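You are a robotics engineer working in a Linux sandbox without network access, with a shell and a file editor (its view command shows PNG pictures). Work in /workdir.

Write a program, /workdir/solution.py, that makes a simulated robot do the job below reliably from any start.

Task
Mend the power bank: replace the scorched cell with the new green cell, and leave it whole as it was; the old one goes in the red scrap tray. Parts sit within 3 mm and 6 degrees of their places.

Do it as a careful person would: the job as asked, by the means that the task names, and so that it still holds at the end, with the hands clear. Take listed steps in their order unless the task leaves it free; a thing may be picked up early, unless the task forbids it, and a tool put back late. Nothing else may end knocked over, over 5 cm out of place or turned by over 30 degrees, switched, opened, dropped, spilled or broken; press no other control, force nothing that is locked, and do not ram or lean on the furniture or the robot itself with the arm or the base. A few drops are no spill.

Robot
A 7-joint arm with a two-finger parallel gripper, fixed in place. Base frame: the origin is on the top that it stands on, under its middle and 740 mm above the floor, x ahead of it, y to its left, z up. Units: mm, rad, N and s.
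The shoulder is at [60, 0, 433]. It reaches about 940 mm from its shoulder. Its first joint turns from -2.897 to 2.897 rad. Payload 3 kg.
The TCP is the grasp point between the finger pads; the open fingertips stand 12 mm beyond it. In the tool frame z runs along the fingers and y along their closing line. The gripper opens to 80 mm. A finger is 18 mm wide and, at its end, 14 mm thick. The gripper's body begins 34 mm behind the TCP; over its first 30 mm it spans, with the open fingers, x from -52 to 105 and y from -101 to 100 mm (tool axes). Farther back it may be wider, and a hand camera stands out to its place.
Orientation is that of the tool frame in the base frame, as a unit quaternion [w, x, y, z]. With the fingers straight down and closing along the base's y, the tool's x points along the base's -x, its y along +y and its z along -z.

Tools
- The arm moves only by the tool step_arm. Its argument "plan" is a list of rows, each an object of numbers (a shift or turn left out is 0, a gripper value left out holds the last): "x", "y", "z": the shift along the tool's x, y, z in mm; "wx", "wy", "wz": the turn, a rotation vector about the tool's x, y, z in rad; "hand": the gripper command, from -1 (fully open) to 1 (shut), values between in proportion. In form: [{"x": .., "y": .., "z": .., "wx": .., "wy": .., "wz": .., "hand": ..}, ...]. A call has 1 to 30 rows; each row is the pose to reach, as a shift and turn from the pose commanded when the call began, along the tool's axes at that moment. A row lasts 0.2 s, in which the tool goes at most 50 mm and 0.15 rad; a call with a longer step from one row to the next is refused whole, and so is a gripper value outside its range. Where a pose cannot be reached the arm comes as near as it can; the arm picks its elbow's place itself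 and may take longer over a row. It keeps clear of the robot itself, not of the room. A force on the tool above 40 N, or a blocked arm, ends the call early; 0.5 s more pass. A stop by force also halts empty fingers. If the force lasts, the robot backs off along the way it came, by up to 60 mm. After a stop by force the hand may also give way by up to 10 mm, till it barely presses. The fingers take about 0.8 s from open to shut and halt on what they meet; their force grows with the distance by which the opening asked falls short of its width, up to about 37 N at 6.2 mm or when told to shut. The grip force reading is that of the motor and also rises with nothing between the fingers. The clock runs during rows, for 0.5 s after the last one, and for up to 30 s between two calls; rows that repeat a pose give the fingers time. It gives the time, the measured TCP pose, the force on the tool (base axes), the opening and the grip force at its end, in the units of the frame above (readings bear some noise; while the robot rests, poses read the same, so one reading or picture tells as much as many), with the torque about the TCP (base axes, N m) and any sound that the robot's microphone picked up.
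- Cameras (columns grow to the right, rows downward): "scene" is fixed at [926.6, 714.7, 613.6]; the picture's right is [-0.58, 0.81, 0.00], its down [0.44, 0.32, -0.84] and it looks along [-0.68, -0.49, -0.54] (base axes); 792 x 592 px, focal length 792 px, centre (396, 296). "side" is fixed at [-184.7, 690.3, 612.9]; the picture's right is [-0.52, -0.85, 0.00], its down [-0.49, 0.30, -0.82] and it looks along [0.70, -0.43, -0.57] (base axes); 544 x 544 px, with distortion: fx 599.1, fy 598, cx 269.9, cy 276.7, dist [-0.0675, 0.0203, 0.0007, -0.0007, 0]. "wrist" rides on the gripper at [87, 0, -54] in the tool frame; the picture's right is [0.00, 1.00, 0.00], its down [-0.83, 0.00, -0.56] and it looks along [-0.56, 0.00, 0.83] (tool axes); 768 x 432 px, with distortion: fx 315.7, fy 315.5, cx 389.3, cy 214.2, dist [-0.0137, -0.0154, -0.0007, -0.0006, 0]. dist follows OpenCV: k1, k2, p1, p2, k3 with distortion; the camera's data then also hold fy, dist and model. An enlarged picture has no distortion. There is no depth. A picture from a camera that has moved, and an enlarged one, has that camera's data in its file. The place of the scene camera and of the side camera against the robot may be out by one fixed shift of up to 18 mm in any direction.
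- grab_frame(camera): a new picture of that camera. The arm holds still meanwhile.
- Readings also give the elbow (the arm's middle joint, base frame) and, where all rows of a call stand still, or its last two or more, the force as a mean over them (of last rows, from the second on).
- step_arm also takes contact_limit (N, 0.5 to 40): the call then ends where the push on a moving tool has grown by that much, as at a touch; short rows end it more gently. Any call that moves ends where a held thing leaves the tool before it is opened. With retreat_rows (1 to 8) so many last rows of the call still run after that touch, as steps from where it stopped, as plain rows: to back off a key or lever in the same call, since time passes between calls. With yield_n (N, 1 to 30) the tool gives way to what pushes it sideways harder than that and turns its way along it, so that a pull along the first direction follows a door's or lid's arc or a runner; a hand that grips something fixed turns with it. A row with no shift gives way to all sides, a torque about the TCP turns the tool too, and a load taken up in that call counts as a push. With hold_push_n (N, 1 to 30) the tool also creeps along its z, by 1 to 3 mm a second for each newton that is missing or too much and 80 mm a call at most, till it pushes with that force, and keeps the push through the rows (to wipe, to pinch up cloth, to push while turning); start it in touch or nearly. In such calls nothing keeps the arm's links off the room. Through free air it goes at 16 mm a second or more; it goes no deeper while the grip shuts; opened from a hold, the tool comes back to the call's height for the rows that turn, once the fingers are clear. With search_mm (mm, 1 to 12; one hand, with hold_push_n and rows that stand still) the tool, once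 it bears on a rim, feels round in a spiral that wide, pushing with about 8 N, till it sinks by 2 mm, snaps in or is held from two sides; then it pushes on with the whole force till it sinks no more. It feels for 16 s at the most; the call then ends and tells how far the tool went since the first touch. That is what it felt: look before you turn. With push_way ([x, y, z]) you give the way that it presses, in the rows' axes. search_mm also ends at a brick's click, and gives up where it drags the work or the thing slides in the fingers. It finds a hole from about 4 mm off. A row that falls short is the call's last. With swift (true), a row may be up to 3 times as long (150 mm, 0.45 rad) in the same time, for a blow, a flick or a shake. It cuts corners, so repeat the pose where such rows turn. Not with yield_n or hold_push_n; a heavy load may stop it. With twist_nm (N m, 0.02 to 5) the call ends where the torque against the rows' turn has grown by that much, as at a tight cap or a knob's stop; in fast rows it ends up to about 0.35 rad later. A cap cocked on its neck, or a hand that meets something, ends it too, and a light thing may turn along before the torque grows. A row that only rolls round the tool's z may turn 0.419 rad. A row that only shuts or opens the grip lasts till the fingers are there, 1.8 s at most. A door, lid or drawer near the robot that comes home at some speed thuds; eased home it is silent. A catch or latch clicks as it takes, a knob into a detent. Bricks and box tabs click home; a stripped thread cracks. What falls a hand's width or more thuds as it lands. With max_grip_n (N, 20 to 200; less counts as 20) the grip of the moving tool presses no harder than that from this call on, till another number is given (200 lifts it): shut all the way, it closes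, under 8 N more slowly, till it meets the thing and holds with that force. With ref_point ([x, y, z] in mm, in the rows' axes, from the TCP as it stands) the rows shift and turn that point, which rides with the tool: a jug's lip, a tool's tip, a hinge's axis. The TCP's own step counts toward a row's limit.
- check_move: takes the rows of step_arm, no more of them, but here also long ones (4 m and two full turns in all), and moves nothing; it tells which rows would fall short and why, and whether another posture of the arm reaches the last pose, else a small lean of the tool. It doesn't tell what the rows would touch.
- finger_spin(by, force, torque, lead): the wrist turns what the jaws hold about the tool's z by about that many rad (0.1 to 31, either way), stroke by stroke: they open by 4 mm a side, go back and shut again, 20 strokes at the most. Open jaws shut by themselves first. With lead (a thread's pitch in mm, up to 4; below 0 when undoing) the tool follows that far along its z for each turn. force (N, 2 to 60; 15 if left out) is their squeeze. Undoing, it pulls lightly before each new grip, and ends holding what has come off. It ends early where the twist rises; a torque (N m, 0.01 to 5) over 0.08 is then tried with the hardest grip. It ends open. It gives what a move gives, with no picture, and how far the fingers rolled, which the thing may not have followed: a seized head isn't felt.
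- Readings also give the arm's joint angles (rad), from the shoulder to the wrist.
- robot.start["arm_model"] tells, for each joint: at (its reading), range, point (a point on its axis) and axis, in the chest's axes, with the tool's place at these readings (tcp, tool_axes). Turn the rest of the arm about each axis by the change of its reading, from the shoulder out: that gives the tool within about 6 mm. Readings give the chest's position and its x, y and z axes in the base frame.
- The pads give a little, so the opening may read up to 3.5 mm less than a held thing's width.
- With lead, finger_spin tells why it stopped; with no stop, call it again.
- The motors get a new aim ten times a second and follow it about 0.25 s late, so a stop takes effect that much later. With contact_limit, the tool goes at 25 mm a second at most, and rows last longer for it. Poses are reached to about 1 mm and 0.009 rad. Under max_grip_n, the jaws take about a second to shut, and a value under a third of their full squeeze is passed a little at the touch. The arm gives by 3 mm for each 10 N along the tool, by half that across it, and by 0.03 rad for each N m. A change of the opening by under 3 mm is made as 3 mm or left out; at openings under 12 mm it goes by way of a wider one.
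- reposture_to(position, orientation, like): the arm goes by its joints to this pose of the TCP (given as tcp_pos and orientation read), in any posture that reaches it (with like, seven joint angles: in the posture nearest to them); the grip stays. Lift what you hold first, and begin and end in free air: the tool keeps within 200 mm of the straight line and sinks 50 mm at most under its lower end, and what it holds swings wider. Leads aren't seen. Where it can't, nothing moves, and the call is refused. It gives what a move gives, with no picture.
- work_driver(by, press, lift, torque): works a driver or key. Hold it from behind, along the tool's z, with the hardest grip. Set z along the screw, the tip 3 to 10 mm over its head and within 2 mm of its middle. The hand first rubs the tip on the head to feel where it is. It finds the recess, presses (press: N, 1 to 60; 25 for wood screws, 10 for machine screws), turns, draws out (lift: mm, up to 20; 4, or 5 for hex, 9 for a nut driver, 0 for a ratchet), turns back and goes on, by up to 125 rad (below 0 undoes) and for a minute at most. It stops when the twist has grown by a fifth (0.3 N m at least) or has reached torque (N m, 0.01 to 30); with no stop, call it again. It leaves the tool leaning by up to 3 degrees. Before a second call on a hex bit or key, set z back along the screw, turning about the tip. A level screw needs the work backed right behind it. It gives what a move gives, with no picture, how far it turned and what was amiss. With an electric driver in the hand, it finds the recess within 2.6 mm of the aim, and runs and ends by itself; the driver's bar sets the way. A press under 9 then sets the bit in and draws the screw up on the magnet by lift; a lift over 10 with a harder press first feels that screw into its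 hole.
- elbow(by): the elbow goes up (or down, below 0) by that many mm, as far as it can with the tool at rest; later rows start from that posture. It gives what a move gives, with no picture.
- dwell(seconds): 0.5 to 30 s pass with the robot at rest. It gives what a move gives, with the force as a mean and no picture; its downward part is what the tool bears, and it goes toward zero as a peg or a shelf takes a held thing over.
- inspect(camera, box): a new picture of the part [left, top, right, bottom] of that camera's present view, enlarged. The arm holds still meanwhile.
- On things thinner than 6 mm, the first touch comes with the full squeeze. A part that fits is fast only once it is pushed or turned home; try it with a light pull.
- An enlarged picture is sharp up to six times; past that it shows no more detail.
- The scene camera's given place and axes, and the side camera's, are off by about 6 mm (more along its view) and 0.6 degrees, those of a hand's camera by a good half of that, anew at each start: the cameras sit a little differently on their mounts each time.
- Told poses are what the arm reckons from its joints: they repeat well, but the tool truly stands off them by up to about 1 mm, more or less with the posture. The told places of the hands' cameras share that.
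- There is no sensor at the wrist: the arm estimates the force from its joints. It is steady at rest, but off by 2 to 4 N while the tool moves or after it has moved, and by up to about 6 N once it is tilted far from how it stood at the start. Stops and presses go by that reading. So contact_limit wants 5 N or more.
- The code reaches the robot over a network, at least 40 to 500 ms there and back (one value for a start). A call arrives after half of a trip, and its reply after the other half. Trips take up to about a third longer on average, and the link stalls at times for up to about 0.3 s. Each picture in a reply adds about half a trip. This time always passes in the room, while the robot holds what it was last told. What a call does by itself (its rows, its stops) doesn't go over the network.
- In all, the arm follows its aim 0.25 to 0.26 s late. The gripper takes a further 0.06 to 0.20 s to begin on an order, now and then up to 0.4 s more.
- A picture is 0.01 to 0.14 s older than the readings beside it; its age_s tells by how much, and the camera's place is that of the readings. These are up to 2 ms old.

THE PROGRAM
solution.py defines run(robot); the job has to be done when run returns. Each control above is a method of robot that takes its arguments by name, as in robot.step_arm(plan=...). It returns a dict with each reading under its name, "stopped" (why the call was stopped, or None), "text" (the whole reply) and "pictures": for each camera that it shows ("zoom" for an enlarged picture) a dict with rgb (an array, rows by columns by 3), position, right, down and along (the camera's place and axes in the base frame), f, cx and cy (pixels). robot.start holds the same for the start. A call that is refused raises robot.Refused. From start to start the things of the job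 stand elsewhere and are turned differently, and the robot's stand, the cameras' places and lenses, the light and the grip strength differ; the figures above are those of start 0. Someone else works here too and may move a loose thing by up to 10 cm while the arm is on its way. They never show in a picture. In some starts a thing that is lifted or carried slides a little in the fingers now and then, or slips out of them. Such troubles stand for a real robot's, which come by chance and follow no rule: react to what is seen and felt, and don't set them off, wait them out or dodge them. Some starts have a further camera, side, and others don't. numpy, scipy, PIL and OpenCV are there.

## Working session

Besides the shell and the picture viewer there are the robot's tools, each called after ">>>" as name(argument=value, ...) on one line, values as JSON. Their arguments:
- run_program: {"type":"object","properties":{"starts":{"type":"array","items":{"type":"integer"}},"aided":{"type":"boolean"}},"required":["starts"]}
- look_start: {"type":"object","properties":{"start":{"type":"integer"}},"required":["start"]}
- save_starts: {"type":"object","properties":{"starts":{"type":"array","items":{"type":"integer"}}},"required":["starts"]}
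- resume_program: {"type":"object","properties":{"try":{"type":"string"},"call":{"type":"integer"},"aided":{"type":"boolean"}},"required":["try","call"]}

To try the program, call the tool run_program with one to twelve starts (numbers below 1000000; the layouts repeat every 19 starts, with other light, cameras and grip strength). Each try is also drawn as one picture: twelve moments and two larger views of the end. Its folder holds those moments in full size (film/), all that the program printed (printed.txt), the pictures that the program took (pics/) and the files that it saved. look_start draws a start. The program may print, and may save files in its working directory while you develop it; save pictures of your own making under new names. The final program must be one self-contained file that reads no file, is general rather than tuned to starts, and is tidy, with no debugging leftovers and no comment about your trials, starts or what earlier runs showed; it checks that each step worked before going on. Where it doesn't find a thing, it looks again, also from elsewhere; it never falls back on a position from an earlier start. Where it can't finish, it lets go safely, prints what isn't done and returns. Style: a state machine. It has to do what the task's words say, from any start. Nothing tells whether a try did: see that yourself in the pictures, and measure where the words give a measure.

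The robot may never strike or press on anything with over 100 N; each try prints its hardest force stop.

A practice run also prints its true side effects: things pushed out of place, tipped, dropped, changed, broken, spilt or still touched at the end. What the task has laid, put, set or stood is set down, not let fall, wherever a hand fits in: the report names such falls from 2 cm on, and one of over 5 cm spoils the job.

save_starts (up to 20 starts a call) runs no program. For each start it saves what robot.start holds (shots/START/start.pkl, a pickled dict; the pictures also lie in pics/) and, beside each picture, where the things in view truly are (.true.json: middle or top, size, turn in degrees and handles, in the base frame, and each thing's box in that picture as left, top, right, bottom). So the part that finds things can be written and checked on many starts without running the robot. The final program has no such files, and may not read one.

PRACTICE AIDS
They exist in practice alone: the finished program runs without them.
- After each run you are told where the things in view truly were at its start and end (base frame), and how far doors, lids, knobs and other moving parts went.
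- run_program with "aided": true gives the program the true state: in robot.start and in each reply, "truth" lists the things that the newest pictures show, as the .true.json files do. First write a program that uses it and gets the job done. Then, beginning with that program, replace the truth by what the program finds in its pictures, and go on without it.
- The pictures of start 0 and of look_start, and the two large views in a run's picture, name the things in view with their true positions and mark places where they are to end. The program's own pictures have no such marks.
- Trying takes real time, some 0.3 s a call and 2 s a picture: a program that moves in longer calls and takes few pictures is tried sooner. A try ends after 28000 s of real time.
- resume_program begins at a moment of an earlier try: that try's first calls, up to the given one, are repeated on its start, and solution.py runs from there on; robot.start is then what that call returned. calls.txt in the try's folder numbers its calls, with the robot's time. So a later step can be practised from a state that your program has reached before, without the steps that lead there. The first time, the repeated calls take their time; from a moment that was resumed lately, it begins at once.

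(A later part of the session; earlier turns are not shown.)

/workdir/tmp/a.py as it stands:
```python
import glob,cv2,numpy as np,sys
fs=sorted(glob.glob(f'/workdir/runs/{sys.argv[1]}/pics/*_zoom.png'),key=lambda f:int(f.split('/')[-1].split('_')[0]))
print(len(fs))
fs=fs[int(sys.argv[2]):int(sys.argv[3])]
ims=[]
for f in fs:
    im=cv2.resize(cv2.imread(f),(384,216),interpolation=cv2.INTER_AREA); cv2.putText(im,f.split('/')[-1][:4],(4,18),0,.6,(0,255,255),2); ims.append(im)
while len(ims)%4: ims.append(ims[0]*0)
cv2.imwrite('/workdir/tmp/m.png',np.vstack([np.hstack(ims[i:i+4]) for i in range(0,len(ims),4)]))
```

```bash
cd /workdir && grep -n "^def \|^class \|    def " solution.py | sed -n 1,200p
```

```text
21:class Pose:
24:    def __init__(self, p=(0, 0, 0), R=None):
29:    def of(cls, six):
33:    def __matmul__(self, other):
38:    def __add__(self, shift):
42:    def inverse(self):
46:    def six(self):
50:    def yaw(self):
54:    def tilt(self):
57:    def at_height(self, z):
61:def turn(x=0.0, y=0.0, z=0.0):
65:def flat(x, y, z, yaw=0.0):
69:def wrap(angle, period=2 * np.pi):
73:def unit(v):
77:def span(a, b):
82:def angle_between(a, b):
86:def box_points(low, high, spacing=10.0):
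91:def corners(low, high):
95:def cheapest_first(options):
106:class Solid:
112:    def __init__(self, points, colour=None, faint=False):
118:    def hides(self, eye, points):
129:def ring(length, width, radius, z, steps=6):
139:def block(length, width, bottom, top, radius, bevel=0.0):
149:def peg(radius, bottom, top):
154:def rod(x0, x1, radius):
160:def cell_shape(colour):
166:class Part:
169:    def __init__(self, name, shape, grips=(), toppled=(), home=None):
184:    def resting(self, pose, level):
213:class Eye:
216:    def __init__(self):
221:class Picture:
224:    def __init__(self, data, eye, screens=()):
235:    def develop(self):
240:    def balance(self):
250:    def camera(self):
253:    def project(self, points, camera=None):
257:    def colour(self, name):
267:    def colour_at(self, name, points):
270:    def sample(self, image, pixels):
277:    def shows(self, points, own=()):
299:def outline(picture, shape, pose, spacing=1.5):
330:def find_edges(picture, shape, pose, reach):
337:        def profiles(image, middles, steps):
360:def edge_errors(edges, pose):
367:def fit_shape(pictures, shape, guess, freedom, reach=6.0):
380:    def moved(v):
400:def support(picture, shape, pose):
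410:def has_colours(picture, shape, pose):
420:class Plan:
423:    def __init__(self, pictures, frame, half_size, level, pitch):
431:    def colour(self, name):
435:    def stamp(self, points, radius):
441:    def spot(self, shape, allowed, count=4):
473:def spot_closed_bank(picture):
483:def darkness(picture, points, percentile):
489:def has_strap_face(picture, pose):
498:def has_lid_face(picture, pose):
509:def face_lid(picture, pose):
527:class Setback(Exception):
531:class Missing(Setback):
535:class Obstructed(Setback):
539:def heading(pose):
544:def polar(pose):
551:def strain(tool):
566:def leg(start, end, stride, swing):
582:def finger_points(opening, side):
589:def both_fingers(opening):
600:class Arm:
603:    def __init__(self, robot):
617:    def pose(self):
622:    def width(self):
625:    def rows(self, poses):
636:    def send(self, plan, **options):
643:    def step(self, poses, **options):
666:    def follow(self, *waypoints):
675:    def can_follow(self, waypoints):
685:    def reposture(self, pose):
693:    def feel(self, shift, force, stride=1.5):
699:    def settle(self, goal, tolerance):
708:    def jaws(self, opening):
713:    def release(self, opening):
718:    def look(self, points=None):
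735:    def vantage(self, target, distance, yaw, pitch):
749:def either_way(pose, width, opening, cost=0.0, skew=0.0):
754:def same_way(a, b):
759:def across(y, z):
764:def lid_grips():
775:def strap_grips():
809:def lean(seat):
813:def bay_grips(seat):
818:def cell_grips():
862:def placed(boxes, pose):
866:def clearance(points, boxes):
879:def rolled_up(pose, up=UP):
885:def headroom(tool, opening):
890:class Bench:
893:    def __init__(self, arm):
907:    def is_cell(self, part):
910:    def sound_cells(self):
914:    def obstacles(self, target=None):
929:    def over_bank(self, part):
934:    def is_home(self, part, slack=4.0):
944:    def hand_points(self):
950:    def room_for_hand(self, tools, opening, boxes):
961:    def room_to_turn(self, cell, angle, boxes):
967:    def route(self, goal, *then):
987:    def view(self, target, distance, yaw=None, pitch=0.5):
1003:    def unwind(self):
1018:    def set_down_postures(self, part):
1028:    def stands(self, part):
1037:    def free_places(self, part, posture, lying):
1087:class Handling(Bench):
1090:    def __init__(self, arm):
1094:    def freedom(self, part, spread):
1099:    def surroundings(self, part, pose, margin):
1103:    def candidates(self, pictures, part, frame, half_size, pitch):
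1126:    def fits_near(self, pictures, part, guesses):
1136:    def may_be(self, part, pose, pictures):
1146:    def study(self, part, guess):
1177:    def two_views(self, target, distance, region=None):
1184:    def overviews(self):
1191:    def find(self, part):
1201:    def confirm(self, part):
1217:    def grounded(self, part, pose):
1224:    def levelled(self, part, pose):
1235:    def sight_bank(self):
1244:    def find_bank(self):
1264:    def measure_hold(self):
1282:    def grasp_pose(self, part, grip):
1286:    def approach(self, part, grips):
1316:    def grasp(self, part, grip):
1341:    def lift(self, height):
1347:    def take(self, part):
1355:    def carry(self, pose, height, *then):
1364:    def set_down(self, pose, opening):
1377:    def let_go(self, opening):
1383:    def park(self):
1398:    def press_home(self, part):
1420:class Job(Handling):
1439:    def __init__(self, robot):
1444:    def run(self):
1463:    def back_off(self):
1474:    def look_round(self):
1481:    def withdraw(self):
1498:    def survey(self):
1515:    def sightings(self):
1526:    def calibrate(self):
1547:    def take_stock(self):
1561:    def remove_lid(self):
1565:    def read_bay(self):
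1579:    def remove_strap(self):
1583:    def remove(self, part, height):
1601:    def pull_off(self, part, height):
1616:    def scrap_old_cell(self):
1640:    def tray_is_filled(self):
1653:    def draw_old_cell(self):
1669:    def insert_new_cell(self):
1687:    def cells_match(self):
1701:    def fits_bay(self):
1706:    def fit_strap(self):
1710:    def fit_lid(self):
1714:    def refit(self, part, height, free):
1749:    def final_check(self):
1758:def run(robot):
```

```bash
cd /workdir && sed -n 1018,1085p solution.py; sed -n 1341,1418p solution.py; sed -n 1706,1759p solution.py
```

```text
    def set_down_postures(self, part):
        """How the hand can set the held part on level 0 and how it will then lie, upright first."""
        tool = self.arm.hold.inverse
        for side in np.array([0, 1, -1, 2]) * np.pi / 2:
            for slant, gap in product((0, 0.1, -0.1, 0.2, -0.2, 0.3, -0.3), (0, 3)):
                posture = part.resting(turn(y=side + slant), gap)
                if headroom(posture @ tool, part.width + 14) > 1 and (posture @ tool).tilt > 2:
                    yield posture, part.resting(turn(y=side), 0)
                    break

    def stands(self, part):
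        """Level tops for the part, each with the obstacles there and its cost.

        On the parked lid the hand has room to lean, as it must to right the strap.
        """
        yield Box(self.board @ Pose([0, 0, MAT]), (-252, -140), (252, 127)), self.obstacles(), 0
        if part is self.strap and self.lid.pose.tilt < 0.03:
            yield Box(self.lid.pose, (-50, -27), (50, 27)), self.obstacles(self.lid), 100

    def free_places(self, part, posture, lying):
        """Where the held part can be set down, each with the tool's pose to take it up again."""
        reserved = list(self.blocked)
        if part is not self.new and self.new.pose is not None:
            reserved.append(Box(self.new.pose, (-50, -35, -9), (50, 35, 9)))
        tool = posture @ self.arm.hold.inverse
        grips = [grip for grip in part.grips if (lying @ grip.pose).tilt > STEEP_ENOUGH
                 and headroom(lying @ grip.pose, grip.opening) > 1]
        if not grips:
            return []
        grip = min(grips, key=lambda grip: grip.cost - (grip is part.grip)
                   + 0.01 * angle_between(tool, lying @ grip.pose))
        tools = tool, lying @ grip.pose
        outline = lying @ box_points(part.low, part.high, 12)
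        bodies = [(outline, 1), (tools[0] @ both_fingers(min(part.width + 14, WIDE_OPEN)), 1),
                  (tools[1] @ both_fingers(grip.opening), 1),
                  (tools[0] @ HAND_BODY, 3), (tools[1] @ HAND_BODY, 3)]
        # The lid stays in line with the bank, so that it can't tip off it sideways.
        # Small parts go to the open side, away from the leaflet and the cradles.
        low, high = (-30, 24) if part is self.lid else (48, 84)
        options = []
        for (top, boxes, cost), yaw in product(self.stands(part), np.arange(-3, 5) * np.pi / 4):
            spots = np.array(list(product(range(-240, 241, 12), range(-120, 121, 12), [0])))
            there = (spots[:, None] + turn(z=yaw) @ outline)[..., :2]
            gaps = np.where(((there > top.low) & (there < top.high)).all((1, 2)), 22.0, 0.0)
            for points, weight in bodies:
                spots, gaps = spots[gaps > 5], gaps[gaps > 5]
                there = top.frame @ (spots[:, None] + turn(z=yaw) @ points)
                gaps = np.minimum(gaps, weight * clearance(there, boxes + reserved))
            for spot, gap in zip(spots[gaps > 5], gaps[gaps > 5]):
                place = top.frame @ flat(*spot, yaw)
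                awkward = sum(strain(place @ tool) for tool in tools)
                far = span(place.p, self.bank.p) + 0.3 * span(place.p, self.arm.aim.p)
                astray = max(low - spot[1], spot[1] - high, 0)
                demerit = far + 2 * astray + 40 * abs(yaw) - 7 * gap + 1000 * np.cbrt(awkward)
                if awkward < 3:
                    options.append((cost + demerit, (place @ posture, place @ tools[1])))
        return cheapest_first(options)


# ------------------------------------------------------------- handling parts

HOVER = 45.0                            # the last look is from this far back
CARRY_HEIGHT = TRAVEL_FLOOR - MAT + 3
LOOSE = [8, 8, 4, 0.05, 0.1, 0.2]       # how unsure a spotted pose is
FALLEN = [8, 8, 8, 0.3, 0.3, 0.2]       # and that of a part that may have fallen
STUDIED = [3, 3, 3, 0.1, 0.1, 0.1]      # and that of one seen from close by
IN_HAND = [4, 1, 4, 0.03, 0.2, 0.03]    # how a part may shift in the fingers

    def lift(self, height):
        """Draw the held part straight up, out of its catch if it has one."""
        self.arm.step([self.arm.aim + UP * z for z in np.arange(1, 9) * 1.5])
        self.arm.follow(self.arm.aim + UP * (height - 12))
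        self.measure_hold()

    def take(self, part):
        """Pick up a part that has just been found."""
        grip = self.approach(part, part.grips)
        self.confirm(part)
        lowest = (part.pose @ part.points)[:, 2].min()
        self.grasp(part, grip)
        self.lift(max(TRAVEL_FLOOR + 3 - lowest, 18))

    def carry(self, pose, height, *then):
        """Bring the held part to so high over the pose. Tells whether there is a way."""
        tool = pose @ self.arm.hold.inverse
        way = self.route(tool + UP * height, tool, *then)
        if way:
            self.arm.follow(*way)
            self.measure_hold()
        return bool(way)

    def set_down(self, pose, opening):
        """From above the pose: lower the held part till it bears, and let go."""
        arm, part = self.arm, self.arm.load
        tool = pose @ arm.hold.inverse
        arm.follow(tool.at_height(arm.aim.p[2]))
        if not arm.feel(UP * (tool.p[2] + 6 - arm.aim.p[2]), 7, 5):
            arm.feel(-UP * 14, 5)
        if arm.pose.p[2] > tool.p[2] + 7:
            self.blocked.append(Box(pose, part.low, part.high))
            arm.follow(tool + UP * (CARRY_HEIGHT + 15))
            raise Obstructed(f"something is in the way of the {part.name}")
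        self.let_go(opening)

    def let_go(self, opening):
        arm = self.arm
        arm.step([arm.pose + UP * 0.3])
        arm.release(opening)
        arm.follow(arm.aim @ Pose([0, 0, -HOVER]))

    def park(self):
        """Set the held part down on a free place of the board."""
        part = self.arm.load
        for posture, lying in self.set_down_postures(part):
            tried = []
            for pose, regrasp in self.free_places(part, posture, lying):
                if len(tried) == 25 or any(
                        span(pose.p, other.p) <= 35 and angle_between(pose, other) <= 0.1
                        for other in tried):
                    continue
                if self.carry(pose, CARRY_HEIGHT, regrasp):
                    return self.set_down(pose, min(part.width + 14, WIDE_OPEN))
                tried.append(pose)
        raise Setback(f"there is no place for the {part.name}")

    def press_home(self, part):
        """Press on the middle of the lid or strap with the shut fingertips."""
        arm = self.arm
        self.approach(part, either_way(Pose([0, 0, FINGERTIP]), 0, 0))
        arm.jaws(0)
        arm.feel(-UP * (HOVER - 6), 7, 5)
        arm.feel(-UP * 22, 28, 1.0)
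        arm.follow(arm.aim + UP * HOVER)
        part.views = []


# -------------------------------------------------------------------- the job

CALIBRATION_VIEWS = [                   # wrist turn, pitch, sidestep, distance
    (-1.7, 0.5, 80, 190), (-0.9, 0.0, -80, 170), (0.0, 0.5, -100, 170), (0.0, -0.1, 90, 170),
    (1.0, 0.3, 0, 150), (1.8, 0.0, 60, 170), (1.8, 0.55, -70, 200)]
LID_CLEAR = 33.0                        # so high over its place a part is clear of the bank
STRAP_CLEAR = 19.0
NUDGES = [(0, 0), (0.5, 0.6), (-0.5, -0.6), (0, 0), (0.7, -0.5), (-0.7, 0.5),
          (0, 1.2), (0, -1.2), (1.5, 0), (-1.5, 0)]

    def fit_strap(self):
        self.refit(self.strap, STRAP_CLEAR, 11)
        return "fit_lid"

    def fit_lid(self):
        self.refit(self.lid, LID_CLEAR, 22)
        return "final_check"

    def refit(self, part, height, free):
        """Put a part back and press it till it snaps.

        It is brought to `height` over its place, and meets nothing down to `free` over it.
        """
        arm = self.arm
        if not arm.load:
            self.find(part)
            if not self.is_home(part):
                self.take(part)
        if arm.load:
            square = arm.hold.R[2, 2] < -0.97 and abs(arm.hold.p[0]) < 15
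            if not (square and self.carry(self.bank @ part.berth, height)):
                self.park()
                raise Setback(f"the {part.name} has to be gripped anew")
            bank = self.sight_bank()
            for nudge in NUDGES:
                tool = bank @ Pose([*nudge, 0]) @ part.berth @ arm.hold.inverse
                arm.follow(tool + UP * free)
                arm.feel(-UP * (free + 4), 7)
                if arm.pose.p[2] < tool.p[2] + 3:
                    break
                arm.follow(arm.pose.at_height(tool.p[2] + free))
                self.measure_hold()
            else:
                raise Setback(f"the {part.name} catches on the way down")
            arm.feel(-UP * 15, 24, 1.0)
            self.let_go(part.width + 12)
            self.confirm(part)
        if not arm.snapped:
            self.press_home(part)
        self.find(part)
        if not self.is_home(part, 2.5):
            raise Setback(f"the {part.name} is not in its place")

    def final_check(self):
        self.find(self.tray)
        if not self.tray_is_filled():
            self.old.views = []
            return "scrap_old_cell"
        self.find(self.lid)
        return "done" if self.is_home(self.lid) else "fit_lid"


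def run(robot):
    Job(robot).run()
```

```bash
cd /workdir && python3 tmp/a.py 074_start7038 42 70
```

```text
74
```

View /workdir/tmp/m.png

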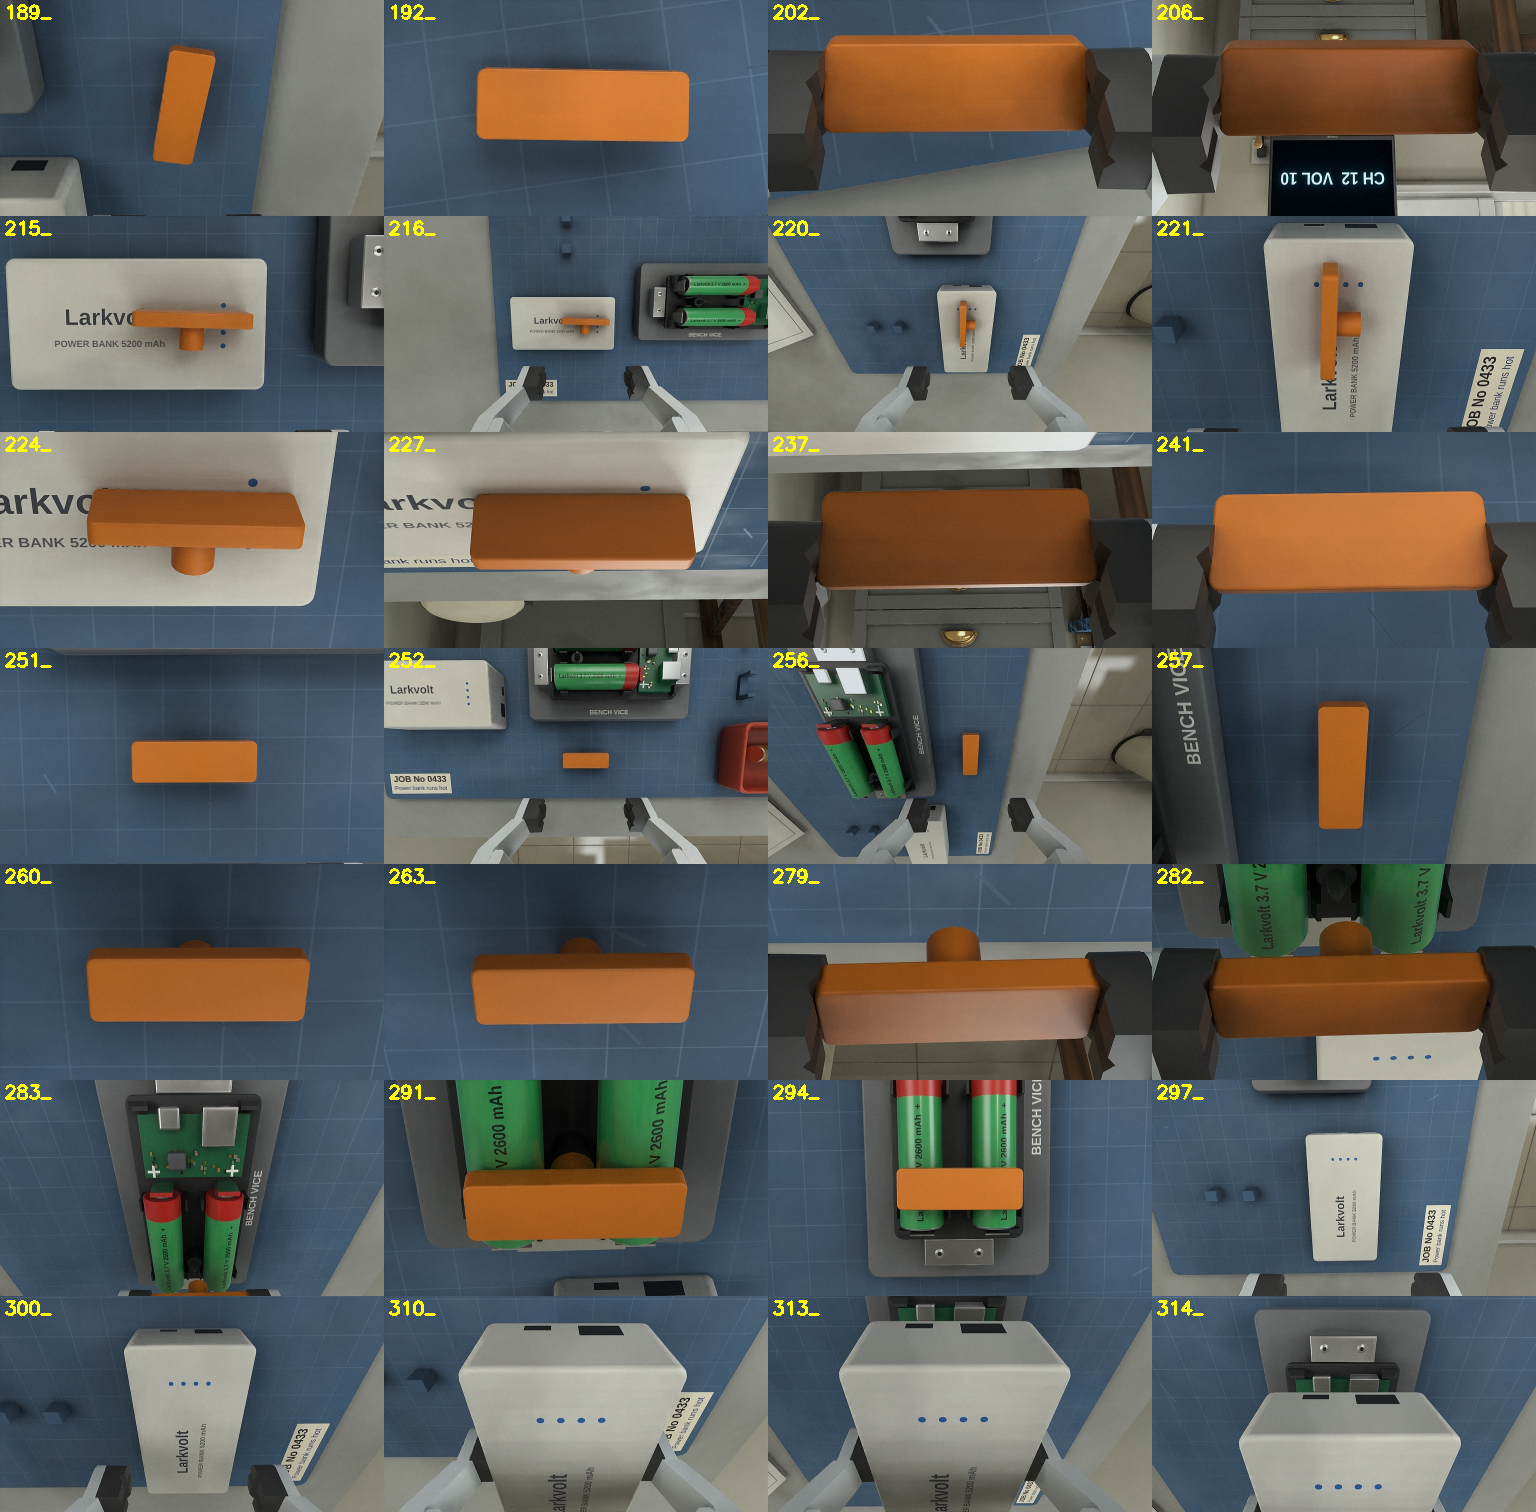

